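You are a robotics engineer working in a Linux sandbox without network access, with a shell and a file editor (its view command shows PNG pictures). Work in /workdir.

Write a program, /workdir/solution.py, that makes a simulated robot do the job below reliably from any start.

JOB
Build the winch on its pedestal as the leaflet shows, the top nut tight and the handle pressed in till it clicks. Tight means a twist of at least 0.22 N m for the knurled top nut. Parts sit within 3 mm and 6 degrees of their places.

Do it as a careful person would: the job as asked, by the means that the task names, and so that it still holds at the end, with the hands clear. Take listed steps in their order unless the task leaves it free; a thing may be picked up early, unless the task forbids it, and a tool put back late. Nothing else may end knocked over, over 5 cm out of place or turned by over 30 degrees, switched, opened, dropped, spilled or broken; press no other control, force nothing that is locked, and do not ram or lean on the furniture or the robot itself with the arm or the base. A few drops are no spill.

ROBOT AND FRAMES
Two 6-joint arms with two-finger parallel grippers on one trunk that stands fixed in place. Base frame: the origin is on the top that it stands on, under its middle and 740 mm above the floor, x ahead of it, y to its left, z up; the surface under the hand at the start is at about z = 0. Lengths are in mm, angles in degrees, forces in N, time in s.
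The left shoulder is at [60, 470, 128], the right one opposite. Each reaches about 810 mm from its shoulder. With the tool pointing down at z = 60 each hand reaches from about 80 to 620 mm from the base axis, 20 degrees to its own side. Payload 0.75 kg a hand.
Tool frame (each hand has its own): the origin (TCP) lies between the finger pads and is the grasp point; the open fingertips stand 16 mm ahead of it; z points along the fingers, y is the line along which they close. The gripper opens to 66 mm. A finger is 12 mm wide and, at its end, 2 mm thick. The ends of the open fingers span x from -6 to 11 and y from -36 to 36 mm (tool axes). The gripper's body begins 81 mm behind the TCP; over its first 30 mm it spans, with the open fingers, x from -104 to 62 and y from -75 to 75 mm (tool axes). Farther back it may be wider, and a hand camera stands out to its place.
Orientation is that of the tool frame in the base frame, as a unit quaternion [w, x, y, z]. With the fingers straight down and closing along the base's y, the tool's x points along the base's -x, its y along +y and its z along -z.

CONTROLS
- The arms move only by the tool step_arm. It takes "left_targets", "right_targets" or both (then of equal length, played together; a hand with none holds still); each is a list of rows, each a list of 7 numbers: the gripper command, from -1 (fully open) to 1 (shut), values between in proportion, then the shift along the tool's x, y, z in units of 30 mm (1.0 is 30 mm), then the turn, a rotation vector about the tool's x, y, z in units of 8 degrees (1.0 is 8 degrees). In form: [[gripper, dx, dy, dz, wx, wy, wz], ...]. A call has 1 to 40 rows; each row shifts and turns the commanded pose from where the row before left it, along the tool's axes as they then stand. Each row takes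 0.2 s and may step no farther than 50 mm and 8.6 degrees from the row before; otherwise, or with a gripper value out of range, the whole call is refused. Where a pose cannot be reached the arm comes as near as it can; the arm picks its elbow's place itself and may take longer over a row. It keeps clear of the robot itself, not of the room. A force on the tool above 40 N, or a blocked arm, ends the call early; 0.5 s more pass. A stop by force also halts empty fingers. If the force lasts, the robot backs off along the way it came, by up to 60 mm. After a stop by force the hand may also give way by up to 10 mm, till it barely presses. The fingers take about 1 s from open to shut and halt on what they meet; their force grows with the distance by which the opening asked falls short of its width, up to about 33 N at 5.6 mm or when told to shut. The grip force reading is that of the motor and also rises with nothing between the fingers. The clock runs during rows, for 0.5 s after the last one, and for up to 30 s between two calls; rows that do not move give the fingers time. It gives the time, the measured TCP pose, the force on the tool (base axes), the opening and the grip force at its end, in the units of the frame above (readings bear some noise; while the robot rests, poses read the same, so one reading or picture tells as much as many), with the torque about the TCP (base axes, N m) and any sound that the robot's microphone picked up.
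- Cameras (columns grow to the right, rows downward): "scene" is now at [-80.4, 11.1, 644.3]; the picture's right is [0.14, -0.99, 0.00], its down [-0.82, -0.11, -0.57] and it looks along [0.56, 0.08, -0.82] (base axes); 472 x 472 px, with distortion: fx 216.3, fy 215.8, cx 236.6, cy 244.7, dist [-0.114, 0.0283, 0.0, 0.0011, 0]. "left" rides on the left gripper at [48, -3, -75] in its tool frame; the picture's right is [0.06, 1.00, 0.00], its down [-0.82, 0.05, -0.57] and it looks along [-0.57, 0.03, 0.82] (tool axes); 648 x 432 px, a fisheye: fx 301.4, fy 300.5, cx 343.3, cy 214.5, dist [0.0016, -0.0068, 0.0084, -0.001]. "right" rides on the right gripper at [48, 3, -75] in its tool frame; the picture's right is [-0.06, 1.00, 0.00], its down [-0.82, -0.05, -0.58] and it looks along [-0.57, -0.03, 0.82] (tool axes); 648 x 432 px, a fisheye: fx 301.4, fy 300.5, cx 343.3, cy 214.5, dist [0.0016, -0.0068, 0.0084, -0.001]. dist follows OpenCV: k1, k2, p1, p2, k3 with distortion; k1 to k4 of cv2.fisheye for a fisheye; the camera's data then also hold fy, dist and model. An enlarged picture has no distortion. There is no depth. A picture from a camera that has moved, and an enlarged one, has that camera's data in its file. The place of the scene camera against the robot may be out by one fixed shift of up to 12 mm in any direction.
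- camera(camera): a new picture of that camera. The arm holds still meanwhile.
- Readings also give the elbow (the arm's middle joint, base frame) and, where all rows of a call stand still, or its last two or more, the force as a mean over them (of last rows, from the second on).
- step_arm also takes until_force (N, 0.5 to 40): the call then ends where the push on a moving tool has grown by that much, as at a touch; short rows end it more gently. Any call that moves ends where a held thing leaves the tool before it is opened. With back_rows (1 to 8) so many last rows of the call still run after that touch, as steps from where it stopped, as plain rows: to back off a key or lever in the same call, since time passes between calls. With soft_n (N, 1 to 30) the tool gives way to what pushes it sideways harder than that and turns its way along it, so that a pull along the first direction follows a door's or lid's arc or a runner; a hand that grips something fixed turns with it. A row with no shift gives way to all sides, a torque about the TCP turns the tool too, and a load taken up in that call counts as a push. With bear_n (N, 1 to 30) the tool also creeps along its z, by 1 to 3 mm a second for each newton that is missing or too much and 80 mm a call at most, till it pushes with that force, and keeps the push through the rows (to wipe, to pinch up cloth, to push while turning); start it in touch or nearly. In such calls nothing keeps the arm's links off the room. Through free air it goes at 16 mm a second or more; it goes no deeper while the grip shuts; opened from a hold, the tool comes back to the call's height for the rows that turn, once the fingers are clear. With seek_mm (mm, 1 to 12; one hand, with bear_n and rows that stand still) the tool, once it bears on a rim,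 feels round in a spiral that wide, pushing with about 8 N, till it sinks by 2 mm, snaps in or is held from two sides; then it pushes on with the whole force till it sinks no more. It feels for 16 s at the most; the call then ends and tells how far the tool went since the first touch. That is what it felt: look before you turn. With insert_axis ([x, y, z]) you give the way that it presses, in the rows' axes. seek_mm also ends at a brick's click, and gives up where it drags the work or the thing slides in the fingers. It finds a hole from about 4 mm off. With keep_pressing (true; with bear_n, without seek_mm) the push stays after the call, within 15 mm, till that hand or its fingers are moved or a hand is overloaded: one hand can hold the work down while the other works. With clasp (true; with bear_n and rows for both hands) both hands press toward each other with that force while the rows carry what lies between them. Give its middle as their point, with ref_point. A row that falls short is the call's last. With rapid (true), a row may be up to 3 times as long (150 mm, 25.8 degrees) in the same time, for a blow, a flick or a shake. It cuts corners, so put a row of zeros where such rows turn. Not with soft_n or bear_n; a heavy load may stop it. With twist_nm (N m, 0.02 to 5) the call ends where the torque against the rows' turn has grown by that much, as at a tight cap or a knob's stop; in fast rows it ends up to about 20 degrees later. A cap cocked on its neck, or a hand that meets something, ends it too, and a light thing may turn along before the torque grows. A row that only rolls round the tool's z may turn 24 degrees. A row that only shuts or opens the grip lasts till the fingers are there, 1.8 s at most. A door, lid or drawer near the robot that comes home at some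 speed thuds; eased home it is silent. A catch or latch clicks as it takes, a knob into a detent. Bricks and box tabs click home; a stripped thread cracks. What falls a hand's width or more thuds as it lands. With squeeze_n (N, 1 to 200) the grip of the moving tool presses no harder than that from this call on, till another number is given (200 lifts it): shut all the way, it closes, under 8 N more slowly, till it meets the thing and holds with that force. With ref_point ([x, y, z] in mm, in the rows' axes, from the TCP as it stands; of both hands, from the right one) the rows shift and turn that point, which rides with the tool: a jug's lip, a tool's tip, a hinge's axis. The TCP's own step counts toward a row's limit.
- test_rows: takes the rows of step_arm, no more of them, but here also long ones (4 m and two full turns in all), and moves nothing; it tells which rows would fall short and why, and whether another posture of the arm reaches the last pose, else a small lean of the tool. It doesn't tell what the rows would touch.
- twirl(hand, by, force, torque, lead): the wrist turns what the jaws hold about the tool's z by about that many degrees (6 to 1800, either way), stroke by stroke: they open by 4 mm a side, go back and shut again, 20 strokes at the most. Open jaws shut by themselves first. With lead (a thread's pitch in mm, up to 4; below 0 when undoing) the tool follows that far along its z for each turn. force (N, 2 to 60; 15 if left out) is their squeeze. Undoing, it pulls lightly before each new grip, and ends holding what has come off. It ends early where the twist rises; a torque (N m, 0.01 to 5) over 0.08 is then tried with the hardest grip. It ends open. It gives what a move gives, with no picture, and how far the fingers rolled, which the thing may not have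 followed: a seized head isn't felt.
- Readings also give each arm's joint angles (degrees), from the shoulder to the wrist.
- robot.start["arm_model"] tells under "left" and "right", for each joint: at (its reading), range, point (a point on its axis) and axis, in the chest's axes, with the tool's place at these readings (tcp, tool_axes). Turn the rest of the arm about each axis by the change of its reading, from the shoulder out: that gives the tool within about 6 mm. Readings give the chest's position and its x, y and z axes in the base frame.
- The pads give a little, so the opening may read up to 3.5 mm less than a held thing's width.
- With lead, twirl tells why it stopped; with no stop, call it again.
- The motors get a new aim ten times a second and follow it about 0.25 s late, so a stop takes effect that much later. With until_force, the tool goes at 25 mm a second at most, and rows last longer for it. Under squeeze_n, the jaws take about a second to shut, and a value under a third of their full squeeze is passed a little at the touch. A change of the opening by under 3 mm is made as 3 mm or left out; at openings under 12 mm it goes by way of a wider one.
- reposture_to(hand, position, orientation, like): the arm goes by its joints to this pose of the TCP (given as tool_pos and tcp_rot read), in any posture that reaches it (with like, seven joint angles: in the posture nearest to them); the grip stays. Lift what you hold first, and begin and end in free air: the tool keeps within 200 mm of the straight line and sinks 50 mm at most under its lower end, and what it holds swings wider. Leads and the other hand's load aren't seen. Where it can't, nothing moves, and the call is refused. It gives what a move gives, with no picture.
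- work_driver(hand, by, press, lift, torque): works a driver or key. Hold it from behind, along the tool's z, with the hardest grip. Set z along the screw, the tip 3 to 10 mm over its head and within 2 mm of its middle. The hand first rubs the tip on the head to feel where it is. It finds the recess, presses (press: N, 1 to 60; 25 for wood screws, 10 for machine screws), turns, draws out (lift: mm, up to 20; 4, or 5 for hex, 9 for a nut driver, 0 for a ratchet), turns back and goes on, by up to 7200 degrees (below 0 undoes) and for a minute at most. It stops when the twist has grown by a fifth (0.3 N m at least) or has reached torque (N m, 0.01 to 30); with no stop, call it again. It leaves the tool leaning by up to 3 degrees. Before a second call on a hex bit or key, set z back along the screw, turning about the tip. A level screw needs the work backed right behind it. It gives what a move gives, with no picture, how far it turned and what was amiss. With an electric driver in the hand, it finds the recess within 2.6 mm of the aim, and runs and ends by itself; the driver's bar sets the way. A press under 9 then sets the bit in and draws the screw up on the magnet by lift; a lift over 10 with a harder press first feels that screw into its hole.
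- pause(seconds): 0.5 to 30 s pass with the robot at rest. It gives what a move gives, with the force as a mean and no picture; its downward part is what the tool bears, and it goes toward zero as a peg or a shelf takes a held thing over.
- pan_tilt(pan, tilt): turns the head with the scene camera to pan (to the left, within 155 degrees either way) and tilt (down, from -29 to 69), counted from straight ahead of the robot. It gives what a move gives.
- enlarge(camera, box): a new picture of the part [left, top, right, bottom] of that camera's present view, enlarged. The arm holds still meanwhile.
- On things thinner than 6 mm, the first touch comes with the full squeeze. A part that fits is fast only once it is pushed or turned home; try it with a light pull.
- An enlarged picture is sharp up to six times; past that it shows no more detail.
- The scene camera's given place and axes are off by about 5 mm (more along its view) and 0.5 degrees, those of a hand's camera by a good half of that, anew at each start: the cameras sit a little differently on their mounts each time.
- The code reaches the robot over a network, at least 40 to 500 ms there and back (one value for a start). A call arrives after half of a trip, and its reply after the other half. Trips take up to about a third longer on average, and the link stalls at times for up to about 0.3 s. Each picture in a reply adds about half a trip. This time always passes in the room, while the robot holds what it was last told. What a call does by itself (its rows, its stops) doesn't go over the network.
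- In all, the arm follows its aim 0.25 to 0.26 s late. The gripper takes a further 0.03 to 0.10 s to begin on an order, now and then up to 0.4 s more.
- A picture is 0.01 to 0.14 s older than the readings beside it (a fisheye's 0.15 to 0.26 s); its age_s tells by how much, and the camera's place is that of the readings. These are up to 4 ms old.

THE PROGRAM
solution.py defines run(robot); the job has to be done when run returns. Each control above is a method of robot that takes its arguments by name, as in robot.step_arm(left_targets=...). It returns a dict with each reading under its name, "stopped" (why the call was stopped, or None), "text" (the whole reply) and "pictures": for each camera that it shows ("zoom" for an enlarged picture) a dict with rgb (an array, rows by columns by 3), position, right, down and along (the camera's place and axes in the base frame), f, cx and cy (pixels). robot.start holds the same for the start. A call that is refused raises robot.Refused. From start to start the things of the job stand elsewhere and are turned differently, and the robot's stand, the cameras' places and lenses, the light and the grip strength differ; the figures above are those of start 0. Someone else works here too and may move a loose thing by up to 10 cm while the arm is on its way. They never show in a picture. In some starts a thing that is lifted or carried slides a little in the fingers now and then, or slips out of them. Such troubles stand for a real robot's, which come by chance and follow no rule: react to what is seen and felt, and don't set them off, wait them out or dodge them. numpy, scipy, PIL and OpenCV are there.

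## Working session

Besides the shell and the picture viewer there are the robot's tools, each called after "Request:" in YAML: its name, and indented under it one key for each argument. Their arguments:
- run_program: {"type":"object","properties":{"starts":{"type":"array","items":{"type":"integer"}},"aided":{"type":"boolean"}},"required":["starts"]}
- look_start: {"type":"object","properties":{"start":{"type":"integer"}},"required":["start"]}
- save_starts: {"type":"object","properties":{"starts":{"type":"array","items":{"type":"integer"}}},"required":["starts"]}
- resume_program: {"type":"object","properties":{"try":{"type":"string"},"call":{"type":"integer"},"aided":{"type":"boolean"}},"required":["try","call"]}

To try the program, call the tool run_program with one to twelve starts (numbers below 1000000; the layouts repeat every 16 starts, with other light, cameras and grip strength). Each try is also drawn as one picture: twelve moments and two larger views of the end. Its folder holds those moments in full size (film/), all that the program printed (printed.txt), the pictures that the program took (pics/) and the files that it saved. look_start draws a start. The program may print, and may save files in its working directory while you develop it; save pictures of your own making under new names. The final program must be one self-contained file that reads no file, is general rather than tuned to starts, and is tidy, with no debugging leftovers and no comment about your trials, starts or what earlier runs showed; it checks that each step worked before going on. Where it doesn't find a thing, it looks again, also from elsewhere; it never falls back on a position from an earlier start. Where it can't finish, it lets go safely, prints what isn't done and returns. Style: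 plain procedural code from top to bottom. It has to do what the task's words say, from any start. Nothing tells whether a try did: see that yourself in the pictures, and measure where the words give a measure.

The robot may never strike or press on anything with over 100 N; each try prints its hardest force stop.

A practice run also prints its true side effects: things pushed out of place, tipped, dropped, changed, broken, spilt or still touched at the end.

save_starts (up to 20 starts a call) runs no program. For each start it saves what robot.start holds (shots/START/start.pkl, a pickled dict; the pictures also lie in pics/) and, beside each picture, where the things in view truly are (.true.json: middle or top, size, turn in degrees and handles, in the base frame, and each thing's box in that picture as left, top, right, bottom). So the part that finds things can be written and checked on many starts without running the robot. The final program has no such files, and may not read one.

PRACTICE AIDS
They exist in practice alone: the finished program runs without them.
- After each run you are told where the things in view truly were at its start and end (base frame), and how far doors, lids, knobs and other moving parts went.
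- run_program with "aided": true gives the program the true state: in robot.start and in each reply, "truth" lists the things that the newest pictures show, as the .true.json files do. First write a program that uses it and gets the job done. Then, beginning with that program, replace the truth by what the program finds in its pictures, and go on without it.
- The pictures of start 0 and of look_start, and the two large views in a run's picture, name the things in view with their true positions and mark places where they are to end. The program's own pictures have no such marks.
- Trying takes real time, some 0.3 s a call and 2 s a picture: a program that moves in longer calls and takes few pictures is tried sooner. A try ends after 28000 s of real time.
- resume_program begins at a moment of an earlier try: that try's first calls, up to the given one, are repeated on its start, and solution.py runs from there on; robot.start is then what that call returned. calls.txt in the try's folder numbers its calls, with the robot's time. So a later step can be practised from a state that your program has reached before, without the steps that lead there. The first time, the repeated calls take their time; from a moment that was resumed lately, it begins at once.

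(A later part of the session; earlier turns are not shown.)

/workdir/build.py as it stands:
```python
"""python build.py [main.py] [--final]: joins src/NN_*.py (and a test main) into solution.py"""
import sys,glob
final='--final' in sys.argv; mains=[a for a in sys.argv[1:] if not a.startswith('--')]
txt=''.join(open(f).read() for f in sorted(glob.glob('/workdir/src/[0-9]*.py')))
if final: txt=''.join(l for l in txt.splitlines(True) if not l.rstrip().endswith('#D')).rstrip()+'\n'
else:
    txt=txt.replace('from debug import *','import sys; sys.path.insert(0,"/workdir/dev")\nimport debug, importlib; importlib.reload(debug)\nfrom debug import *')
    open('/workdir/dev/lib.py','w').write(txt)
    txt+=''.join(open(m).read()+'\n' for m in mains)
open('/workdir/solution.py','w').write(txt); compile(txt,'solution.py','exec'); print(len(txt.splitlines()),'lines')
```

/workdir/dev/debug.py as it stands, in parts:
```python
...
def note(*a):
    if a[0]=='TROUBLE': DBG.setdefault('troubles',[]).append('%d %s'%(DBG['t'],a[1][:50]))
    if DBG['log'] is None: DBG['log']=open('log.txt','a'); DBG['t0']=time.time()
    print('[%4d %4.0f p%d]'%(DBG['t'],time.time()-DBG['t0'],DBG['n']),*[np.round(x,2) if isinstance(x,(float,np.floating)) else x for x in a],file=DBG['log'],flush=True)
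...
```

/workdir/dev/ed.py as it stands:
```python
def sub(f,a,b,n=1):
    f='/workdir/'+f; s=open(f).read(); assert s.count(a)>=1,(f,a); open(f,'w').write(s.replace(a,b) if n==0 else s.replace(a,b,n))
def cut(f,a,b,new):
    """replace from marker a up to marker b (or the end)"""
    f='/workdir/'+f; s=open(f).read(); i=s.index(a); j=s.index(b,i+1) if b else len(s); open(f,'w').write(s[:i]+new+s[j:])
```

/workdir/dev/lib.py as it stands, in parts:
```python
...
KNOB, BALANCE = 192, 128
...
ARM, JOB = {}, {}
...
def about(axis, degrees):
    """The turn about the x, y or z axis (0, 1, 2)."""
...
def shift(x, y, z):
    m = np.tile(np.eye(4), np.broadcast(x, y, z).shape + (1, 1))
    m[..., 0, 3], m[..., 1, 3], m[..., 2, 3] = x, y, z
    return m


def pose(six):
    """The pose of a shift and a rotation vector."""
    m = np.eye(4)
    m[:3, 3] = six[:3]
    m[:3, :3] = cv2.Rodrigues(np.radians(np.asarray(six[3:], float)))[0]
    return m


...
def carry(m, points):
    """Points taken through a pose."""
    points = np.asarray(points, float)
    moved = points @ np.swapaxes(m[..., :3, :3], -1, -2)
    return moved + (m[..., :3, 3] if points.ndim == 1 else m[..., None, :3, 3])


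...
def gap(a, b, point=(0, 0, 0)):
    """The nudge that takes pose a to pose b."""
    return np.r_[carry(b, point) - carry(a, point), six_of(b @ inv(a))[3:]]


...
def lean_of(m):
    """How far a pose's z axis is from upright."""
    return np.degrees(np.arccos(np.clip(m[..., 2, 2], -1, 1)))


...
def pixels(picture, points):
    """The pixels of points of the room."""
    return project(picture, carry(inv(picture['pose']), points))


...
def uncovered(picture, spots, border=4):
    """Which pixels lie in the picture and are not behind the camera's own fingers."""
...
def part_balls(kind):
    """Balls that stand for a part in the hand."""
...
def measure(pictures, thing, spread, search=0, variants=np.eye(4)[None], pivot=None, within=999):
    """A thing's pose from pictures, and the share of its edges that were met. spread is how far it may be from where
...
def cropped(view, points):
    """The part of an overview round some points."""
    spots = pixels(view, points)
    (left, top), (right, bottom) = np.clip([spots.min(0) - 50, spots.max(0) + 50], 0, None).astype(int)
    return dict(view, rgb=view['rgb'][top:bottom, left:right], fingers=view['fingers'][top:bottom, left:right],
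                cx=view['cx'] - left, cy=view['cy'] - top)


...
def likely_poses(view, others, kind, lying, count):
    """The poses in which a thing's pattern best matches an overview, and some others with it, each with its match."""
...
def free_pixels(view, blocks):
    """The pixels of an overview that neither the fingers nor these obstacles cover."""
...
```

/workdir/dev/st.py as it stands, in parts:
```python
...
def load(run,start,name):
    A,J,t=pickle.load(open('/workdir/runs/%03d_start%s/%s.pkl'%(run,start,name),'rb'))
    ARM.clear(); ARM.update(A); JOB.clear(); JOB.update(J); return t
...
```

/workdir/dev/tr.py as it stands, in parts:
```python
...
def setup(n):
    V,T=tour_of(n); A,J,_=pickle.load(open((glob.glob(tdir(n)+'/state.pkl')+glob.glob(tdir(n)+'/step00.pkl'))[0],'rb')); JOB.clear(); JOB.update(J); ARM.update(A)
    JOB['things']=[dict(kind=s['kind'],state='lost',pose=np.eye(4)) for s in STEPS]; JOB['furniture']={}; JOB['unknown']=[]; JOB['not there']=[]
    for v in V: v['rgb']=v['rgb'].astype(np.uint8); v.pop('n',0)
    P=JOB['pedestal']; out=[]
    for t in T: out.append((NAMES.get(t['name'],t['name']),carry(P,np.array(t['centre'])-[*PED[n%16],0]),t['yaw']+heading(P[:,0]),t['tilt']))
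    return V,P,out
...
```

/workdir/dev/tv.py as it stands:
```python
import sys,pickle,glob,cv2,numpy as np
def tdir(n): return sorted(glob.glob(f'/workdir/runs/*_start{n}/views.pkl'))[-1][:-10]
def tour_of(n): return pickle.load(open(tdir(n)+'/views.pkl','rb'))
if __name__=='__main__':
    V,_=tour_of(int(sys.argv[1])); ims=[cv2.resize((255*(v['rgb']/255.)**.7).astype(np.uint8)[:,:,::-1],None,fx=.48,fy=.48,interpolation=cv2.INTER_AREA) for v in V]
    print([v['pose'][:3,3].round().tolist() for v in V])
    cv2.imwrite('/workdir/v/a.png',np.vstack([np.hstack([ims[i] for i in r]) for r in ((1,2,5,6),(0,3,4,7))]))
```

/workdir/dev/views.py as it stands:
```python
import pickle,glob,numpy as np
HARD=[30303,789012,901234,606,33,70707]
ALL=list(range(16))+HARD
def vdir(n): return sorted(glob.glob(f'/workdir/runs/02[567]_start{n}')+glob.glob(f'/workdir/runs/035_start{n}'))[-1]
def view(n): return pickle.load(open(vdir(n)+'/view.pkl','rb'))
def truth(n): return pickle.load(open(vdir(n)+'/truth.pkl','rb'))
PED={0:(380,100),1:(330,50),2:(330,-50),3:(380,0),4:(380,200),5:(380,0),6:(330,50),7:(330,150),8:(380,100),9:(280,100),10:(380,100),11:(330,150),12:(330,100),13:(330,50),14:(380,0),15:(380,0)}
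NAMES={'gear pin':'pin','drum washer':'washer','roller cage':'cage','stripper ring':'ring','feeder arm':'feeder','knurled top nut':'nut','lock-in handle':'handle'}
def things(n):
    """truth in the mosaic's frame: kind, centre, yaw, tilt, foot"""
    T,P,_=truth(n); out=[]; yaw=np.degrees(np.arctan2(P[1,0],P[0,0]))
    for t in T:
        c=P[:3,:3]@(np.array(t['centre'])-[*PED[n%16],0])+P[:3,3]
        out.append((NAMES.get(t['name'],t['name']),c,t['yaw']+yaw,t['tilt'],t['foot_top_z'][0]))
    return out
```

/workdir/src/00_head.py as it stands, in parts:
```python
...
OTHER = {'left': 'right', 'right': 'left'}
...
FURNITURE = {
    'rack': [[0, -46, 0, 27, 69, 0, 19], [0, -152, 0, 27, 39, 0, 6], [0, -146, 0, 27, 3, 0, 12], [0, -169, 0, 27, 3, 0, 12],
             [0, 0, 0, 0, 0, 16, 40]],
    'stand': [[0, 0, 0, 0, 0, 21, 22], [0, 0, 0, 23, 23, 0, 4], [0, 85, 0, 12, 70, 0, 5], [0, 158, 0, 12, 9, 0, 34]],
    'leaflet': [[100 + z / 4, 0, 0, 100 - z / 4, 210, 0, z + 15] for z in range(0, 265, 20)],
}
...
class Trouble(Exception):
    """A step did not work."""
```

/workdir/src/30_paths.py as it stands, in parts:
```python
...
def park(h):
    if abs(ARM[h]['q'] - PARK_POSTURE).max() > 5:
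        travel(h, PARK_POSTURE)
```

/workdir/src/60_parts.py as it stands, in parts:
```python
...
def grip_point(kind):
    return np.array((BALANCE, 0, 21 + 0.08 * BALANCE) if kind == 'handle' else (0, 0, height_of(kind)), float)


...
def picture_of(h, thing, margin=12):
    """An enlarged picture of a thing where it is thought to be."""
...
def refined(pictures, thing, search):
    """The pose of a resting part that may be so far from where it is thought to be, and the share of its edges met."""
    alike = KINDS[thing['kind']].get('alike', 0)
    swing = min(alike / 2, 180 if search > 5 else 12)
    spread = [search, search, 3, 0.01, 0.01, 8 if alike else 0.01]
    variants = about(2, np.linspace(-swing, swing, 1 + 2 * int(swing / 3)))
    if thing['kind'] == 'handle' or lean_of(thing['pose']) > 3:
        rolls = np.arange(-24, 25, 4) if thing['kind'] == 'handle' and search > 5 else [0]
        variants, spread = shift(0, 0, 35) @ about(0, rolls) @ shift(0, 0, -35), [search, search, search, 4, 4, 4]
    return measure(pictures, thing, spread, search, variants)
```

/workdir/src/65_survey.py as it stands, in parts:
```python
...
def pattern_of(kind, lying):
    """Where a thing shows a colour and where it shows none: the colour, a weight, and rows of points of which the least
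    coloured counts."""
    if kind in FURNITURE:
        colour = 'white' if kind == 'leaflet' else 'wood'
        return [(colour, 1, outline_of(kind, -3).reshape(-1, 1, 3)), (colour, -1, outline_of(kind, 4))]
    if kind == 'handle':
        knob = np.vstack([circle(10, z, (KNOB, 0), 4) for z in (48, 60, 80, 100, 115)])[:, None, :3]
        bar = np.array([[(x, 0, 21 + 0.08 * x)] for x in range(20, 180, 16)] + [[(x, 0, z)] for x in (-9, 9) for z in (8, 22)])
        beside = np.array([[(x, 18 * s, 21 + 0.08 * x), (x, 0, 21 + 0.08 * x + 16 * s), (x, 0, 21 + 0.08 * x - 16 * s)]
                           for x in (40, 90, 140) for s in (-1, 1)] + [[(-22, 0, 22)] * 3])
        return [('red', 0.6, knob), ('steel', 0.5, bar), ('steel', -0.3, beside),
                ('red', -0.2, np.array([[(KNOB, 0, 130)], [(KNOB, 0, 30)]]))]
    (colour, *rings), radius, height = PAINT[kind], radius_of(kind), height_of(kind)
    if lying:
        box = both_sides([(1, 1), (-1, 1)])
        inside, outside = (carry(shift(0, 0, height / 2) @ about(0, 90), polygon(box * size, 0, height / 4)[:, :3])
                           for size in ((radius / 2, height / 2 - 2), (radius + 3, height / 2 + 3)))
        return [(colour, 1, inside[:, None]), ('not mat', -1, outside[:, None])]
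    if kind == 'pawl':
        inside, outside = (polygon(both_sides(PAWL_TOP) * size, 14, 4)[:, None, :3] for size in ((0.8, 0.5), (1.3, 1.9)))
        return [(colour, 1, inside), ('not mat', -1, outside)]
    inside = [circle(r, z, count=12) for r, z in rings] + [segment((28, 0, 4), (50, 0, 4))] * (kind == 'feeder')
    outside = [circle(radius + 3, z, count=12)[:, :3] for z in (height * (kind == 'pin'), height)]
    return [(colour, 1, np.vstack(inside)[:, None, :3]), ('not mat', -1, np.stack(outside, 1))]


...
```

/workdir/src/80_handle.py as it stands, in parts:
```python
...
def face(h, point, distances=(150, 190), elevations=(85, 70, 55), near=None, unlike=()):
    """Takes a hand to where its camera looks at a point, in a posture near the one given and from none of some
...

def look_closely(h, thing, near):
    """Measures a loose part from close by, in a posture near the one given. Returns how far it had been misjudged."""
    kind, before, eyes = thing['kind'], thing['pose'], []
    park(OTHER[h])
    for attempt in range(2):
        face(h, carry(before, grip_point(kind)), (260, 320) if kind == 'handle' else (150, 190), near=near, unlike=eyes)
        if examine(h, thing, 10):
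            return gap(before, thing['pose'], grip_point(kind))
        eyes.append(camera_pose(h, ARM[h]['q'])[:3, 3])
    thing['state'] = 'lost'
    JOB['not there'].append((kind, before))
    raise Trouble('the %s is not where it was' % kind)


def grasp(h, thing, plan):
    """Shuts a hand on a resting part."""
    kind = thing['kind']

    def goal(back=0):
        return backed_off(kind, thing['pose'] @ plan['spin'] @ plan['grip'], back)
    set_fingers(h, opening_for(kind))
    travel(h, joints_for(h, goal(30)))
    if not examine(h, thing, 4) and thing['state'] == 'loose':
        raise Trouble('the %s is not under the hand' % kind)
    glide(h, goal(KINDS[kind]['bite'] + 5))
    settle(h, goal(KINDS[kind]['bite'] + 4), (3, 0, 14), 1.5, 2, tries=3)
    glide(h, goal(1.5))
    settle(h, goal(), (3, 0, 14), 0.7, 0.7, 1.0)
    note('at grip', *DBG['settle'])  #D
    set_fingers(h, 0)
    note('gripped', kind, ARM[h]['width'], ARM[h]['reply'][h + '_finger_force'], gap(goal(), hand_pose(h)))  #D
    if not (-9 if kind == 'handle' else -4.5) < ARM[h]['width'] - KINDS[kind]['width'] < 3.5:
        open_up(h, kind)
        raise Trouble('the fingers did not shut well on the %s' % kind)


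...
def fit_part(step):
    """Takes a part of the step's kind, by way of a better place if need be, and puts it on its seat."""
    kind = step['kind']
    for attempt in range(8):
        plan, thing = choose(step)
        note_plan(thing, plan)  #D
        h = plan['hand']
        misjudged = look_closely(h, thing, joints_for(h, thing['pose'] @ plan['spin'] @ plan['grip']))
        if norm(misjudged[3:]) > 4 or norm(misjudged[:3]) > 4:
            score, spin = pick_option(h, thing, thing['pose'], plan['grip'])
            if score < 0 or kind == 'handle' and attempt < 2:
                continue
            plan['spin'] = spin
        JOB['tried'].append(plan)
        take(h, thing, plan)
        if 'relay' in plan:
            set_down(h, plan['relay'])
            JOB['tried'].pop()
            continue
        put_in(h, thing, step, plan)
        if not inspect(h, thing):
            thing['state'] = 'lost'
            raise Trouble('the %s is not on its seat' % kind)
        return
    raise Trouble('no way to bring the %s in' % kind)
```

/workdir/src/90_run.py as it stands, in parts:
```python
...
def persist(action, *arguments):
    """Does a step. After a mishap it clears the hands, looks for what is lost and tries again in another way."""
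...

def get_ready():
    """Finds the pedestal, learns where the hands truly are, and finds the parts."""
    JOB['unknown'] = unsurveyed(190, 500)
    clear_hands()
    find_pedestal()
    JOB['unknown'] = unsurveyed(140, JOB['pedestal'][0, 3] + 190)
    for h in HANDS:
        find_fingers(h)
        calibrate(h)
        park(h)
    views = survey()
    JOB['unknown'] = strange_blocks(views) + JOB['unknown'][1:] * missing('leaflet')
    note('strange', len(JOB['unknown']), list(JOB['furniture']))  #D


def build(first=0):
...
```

View /workdir/v/a.png

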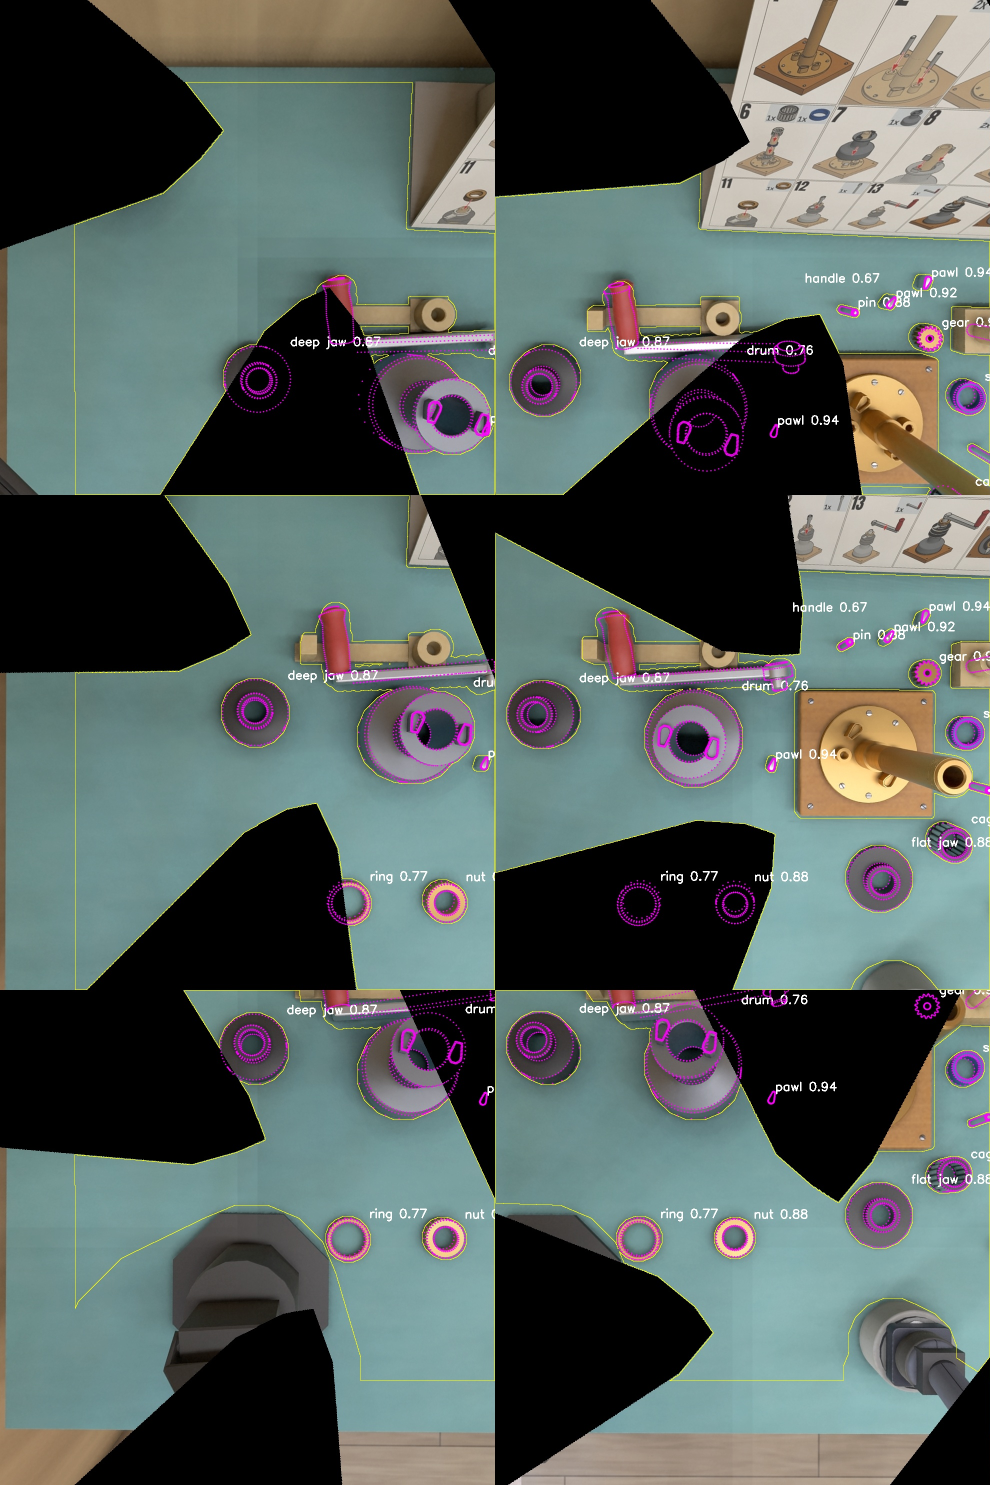

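```bash
cd /workdir && cat > /tmp/h.py <<'EOF'
import sys; sys.path.insert(0,'/workdir/dev')
from tr import *
import lib
lib.note=lambda *a:None
def show(P,at): return carry(inv(P)@at,[(0,0,15),(KNOB,0,41),(KNOB,0,122)]).round().astype(int).tolist()
for n in map(int,sys.argv[1:]):
    V,P,T=setup(n); A,J,_=pickle.load(open('/tmp/tr/%d.pkl'%n,'rb'))
    for k in ('drum',):
        for t,u in zip(JOB['things'],J['things']):
            if u['kind']==k: t.update(u)
    for v in V: v['free']=free_pixels(v,[])
    G=sorted([g for v in V for g in likely_poses(v,[o for o in V if o is not v],'handle',False,2)],key=lambda g:-g[0])[:4]
    print(n)
    for m,at in G[:3]:
        s='  %.2f %s'%(m,show(P,at))
        for it in range(2):
            pts=carry(at,part_balls('handle')[:,:3])
            C=[cropped(v,pts) for v in V if uncovered(v,pixels(v,pts)).mean()>0.6]
            at,share=measure(C,dict(kind='handle',pose=at,state='loose'),[8,8,8,8,8,8],5 if it==0 else 0)
        s+=' -> %d %.2f %s'%(len(C),share,show(P,at))
        print(s,flush=True)
EOF
(python /tmp/h.py 7 0 33 1 901234 2 > /tmp/o1 2>&1 & python /tmp/h.py 789012 5 606 30303 3 70707 > /tmp/o2 2>&1; wait); cat /tmp/o1 /tmp/o2
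```

```text
7
  1.02 [[158, 253, 13], [191, 62, 17], [115, 37, 10]] -> 3 0.39 [[147, 248, 7], [206, 63, 14], [133, 28, 5]]
  1.02 [[162, 253, 6], [191, 62, 21], [114, 38, 9]] -> 3 0.54 [[160, 254, -1], [192, 66, 32], [115, 41, 28]]
  1.02 [[159, 252, 18], [190, 60, 18], [113, 37, 11]] -> 3 0.35 [[146, 251, 17], [198, 65, 19], [125, 33, 10]]
0
  1.03 [[297, 342, 26], [105, 315, 16], [83, 393, 20]] -> 1 0.71 [[300, 338, 25], [108, 316, 29], [88, 394, 20]]
  1.03 [[299, 342, 24], [107, 316, 12], [85, 392, 24]] -> 1 0.71 [[300, 340, 25], [108, 316, 24], [87, 394, 26]]
  1.03 [[298, 343, 26], [106, 316, 13], [84, 394, 19]] -> 1 0.71 [[300, 340, 25], [108, 316, 24], [87, 394, 26]]
33
  1.01 [[104, 116, 21], [102, 310, 13], [183, 321, 12]] -> 4 0.58 [[99, 116, 16], [100, 310, 15], [180, 321, 18]]
  1.01 [[104, 116, 20], [102, 309, 8], [178, 322, 33]] -> 4 0.47 [[97, 118, 25], [101, 310, 7], [180, 321, 21]]
  1.01 [[103, 116, 21], [102, 309, 6], [178, 322, 33]] -> 4 0.44 [[93, 120, 36], [103, 311, 4], [181, 321, 25]]
1
  0.97 [[101, 113, 25], [103, 307, 21], [183, 317, 15]] -> 3 0.60 [[99, 113, 20], [98, 307, 18], [178, 318, 24]]
  0.91 [[95, 117, 68], [97, 305, 22], [178, 315, 22]] -> 3 0.53 [[95, 117, 49], [99, 308, 14], [179, 319, 23]]
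  0.90 [[95, 117, 57], [96, 308, 24], [176, 318, 24]] -> 3 0.53 [[97, 115, 32], [99, 308, 14], [178, 319, 24]]
901234
  0.91 [[131, 189, 21], [131, 381, 46], [133, 382, 127]] -> 2 0.46 [[133, 190, 29], [131, 384, 42], [121, 389, 123]]
  0.90 [[133, 189, 22], [131, 381, 46], [132, 382, 127]] -> 2 0.46 [[133, 190, 29], [131, 384, 43], [121, 389, 123]]
  0.89 [[135, 187, 16], [134, 380, 40], [133, 381, 121]] -> 2 0.35 [[133, 190, 44], [131, 383, 33], [118, 398, 112]]
2
  0.82 [[134, 190, 24], [125, 381, 52], [141, 382, 131]] -> 4 0.36 [[131, 190, 29], [133, 382, 51], [140, 384, 131]]
  0.82 [[140, 192, 26], [119, 381, 61], [147, 382, 137]] -> 4 0.23 [[127, 203, -13], [129, 381, 65], [165, 362, 135]]
  0.81 [[138, 191, 35], [119, 381, 66], [144, 382, 143]] -> 4 0.19 [[118, 196, 5], [128, 382, 58], [155, 370, 133]]
789012
  1.01 [[-52, 318, 21], [-126, 140, 3], [-200, 155, 33]] -> 2 0.49 [[-52, 320, 17], [-124, 140, 9], [-202, 159, 22]]
  0.97 [[-53, 320, 34], [-126, 142, 11], [-200, 156, 40]] -> 2 0.52 [[-55, 322, 12], [-123, 141, 7], [-200, 158, 23]]
  0.82 [[-55, 325, 16], [-123, 144, 13], [-160, 145, 85]] -> 2 0.28 [[-72, 318, -8], [-115, 134, 31], [-144, 145, 106]]
5
  0.85 [[98, 72, 29], [-96, 77, 39], [-103, 68, 119]] -> 5 0.38 [[94, 74, 22], [-100, 73, 32], [-106, 65, 113]]
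  0.85 [[97, 73, 28], [-96, 76, 39], [-103, 67, 119]] -> 4 0.34 [[93, 74, 21], [-101, 76, 34], [-106, 59, 113]]
  0.85 [[97, 69, 29], [-96, 78, 39], [-103, 68, 119]] -> 5 0.26 [[96, 70, 27], [-97, 78, 29], [-108, 67, 108]]
606
  1.02 [[213, 257, 10], [191, 64, 16], [110, 62, 16]] -> 1 0.75 [[210, 263, 5], [190, 72, 25], [109, 70, 30]]
  1.02 [[207, 257, 24], [192, 64, 18], [111, 59, 12]] -> 1 0.64 [[209, 259, 22], [192, 66, 22], [113, 62, 6]]
  0.97 [[216, 260, -21], [178, 94, 71], [112, 119, 111]] -> 1 0.34 [[220, 256, -26], [173, 97, 74], [110, 128, 114]]
30303
  0.90 [[131, 190, 25], [124, 382, 47], [143, 385, 126]] -> 2 0.41 [[126, 191, 24], [129, 383, 48], [152, 384, 126]]
  0.89 [[138, 192, 26], [120, 382, 55], [145, 384, 133]] -> 3 0.32 [[129, 191, -2], [129, 379, 47], [150, 370, 125]]
  0.87 [[132, 187, 25], [128, 380, 42], [139, 384, 122]] -> 2 0.46 [[128, 189, 34], [130, 382, 47], [140, 388, 127]]
3
  0.88 [[128, 190, 33], [117, 381, 60], [142, 383, 137]] -> 8 0.30 [[127, 190, 18], [126, 381, 54], [152, 378, 130]]
  0.87 [[141, 191, 21], [120, 381, 51], [136, 381, 130]] -> 8 0.39 [[130, 191, 18], [128, 382, 50], [128, 380, 131]]
  0.87 [[127, 186, 38], [118, 379, 52], [142, 386, 129]] -> 7 0.20 [[130, 187, 39], [112, 379, 57], [152, 387, 127]]
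70707
  0.86 [[124, 191, 45], [124, 383, 69], [134, 384, 150]] -> 2 0.28 [[120, 194, 28], [127, 384, 68], [146, 377, 146]]
  0.86 [[127, 185, 31], [125, 379, 34], [143, 388, 112]] -> 2 0.37 [[122, 190, 48], [130, 383, 40], [150, 396, 118]]
  0.85 [[121, 193, 32], [127, 383, 66], [131, 380, 147]] -> 2 0.53 [[128, 192, 22], [128, 382, 58], [132, 377, 139]]
```

```bash
cd /workdir && python - <<'EOF'
import sys; sys.path.insert(0,'dev')
from ed import *
cut('src/60_parts.py',"    if thing['kind'] == 'handle' or lean_of(thing['pose']) > 3:",None,'''    if thing['kind'] == 'handle' or lean_of(thing['pose']) > 3:
        variants, spread = about(2, [0]), [search, search, search, 4, 4, 4]
    best, random, middle = measure(pictures, thing, spread, search, variants), np.random.default_rng(0), shift(KNOB / 2, 0, 30)
    for size in np.linspace(1, 0.2, 24) if thing['kind'] == 'handle' and search > 6 else ():
        guess = best[0] @ middle @ pose(size * random.normal(0, (4, 4, 4, 12, 3, 3))) @ inv(middle)
        best = max(best, measure(pictures, thing, spread, 5, inv(thing['pose']) @ guess[None]), key=lambda fit: fit[1])
    return best


''')
f='src/65_survey.py'
sub(f,"""    if kind in FURNITURE:
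        return [(match + 0.3, kind, at) for match, at, _ in guesses]""","""    if long:
        return [(match + 0.3 * (kind in FURNITURE), kind, at) for match, at, _ in guesses]""")
f='src/80_handle.py'
cut(f,'def look_closely(h, thing, near):','def grasp','''def look_closely(h, thing, near=None):
    """Measures a loose part from close by, in a posture near the one given; the long handle from two places.
    Returns how far it had been misjudged."""
    kind, before, pictures = thing['kind'], thing['pose'], []
    long = kind == 'handle'
    park(OTHER[h])
    for attempt in range(2 + long):
        face(h, carry(before, grip_point(kind)), (260, 320) if long else (150, 190), near=near,
             unlike=[picture['pose'][:3, 3] for picture in pictures])
        pictures.append(picture_of(h, thing, 14 + 10 * long))
        note_keep(pictures[-1], long)  #D
        found, share = refined(pictures[-1 - long:], thing, 10) if attempt >= long else (before, 0)
        note('closely', kind, share, gap(before, found, grip_point(kind)))  #D
        if share > 0.4:
            thing['pose'] = found
            return gap(before, found, grip_point(kind))
    thing['state'] = 'lost'
    JOB['not there'].append((kind, before))
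    raise Trouble('the %s is not where it was' % kind)


''')
sub(f,"            if score < 0 or kind == 'handle' and attempt < 2:","            if score < 0:")
f='src/90_run.py'
sub(f,"""    note('strange', len(JOB['unknown']), list(JOB['furniture']))  #D
""","""    note('strange', len(JOB['unknown']), list(JOB['furniture']))  #D
    persist(size_up, JOB['things'][-1])
""")
sub(f,"def get_ready():",'''def size_up(handle):
    """The handle lies in the way till the last step, so its pose has to be known well from the first."""
    if handle['state'] == 'lost':
        raise Trouble('no handle is to be seen')
    look_closely('left' if carry(handle['pose'], grip_point('handle'))[1] > 0 else 'right', handle)


def get_ready():''')
open('dev/debug.py','a').write('''
def note_keep(p,yes):
    if yes: os.makedirs('pk',exist_ok=True); pickle.dump({k:v for k,v in p.items() if k!='drawn'},open('pk/%03d.pkl'%p['n'],'wb'))
''')
EOF
python build.py; grep -n "def note_fit" -A3 dev/debug.py | head -5
```

```text
2147 lines
25:def note_fit(p,seen,edges_from,tag=''):
26-    g=sys._getframe(1).f_globals
27-    if not DBG.get('draw',True) or 'n' not in p: return
28-    E=edges_from(np.linalg.inv(seen)[:3,3],p); u=g['project'](p,g['carry'](seen,E[:,:3])); ok=g['uncovered'](p,u)
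```

```bash
cd /workdir && python build.py && wc -l solution.py && free -m
```

```text
2147 lines
2147 solution.py
               total        used        free      shared  buff/cache   available
Mem:            3984         343        3461          13         407        3641
Swap:              0           0           0
```

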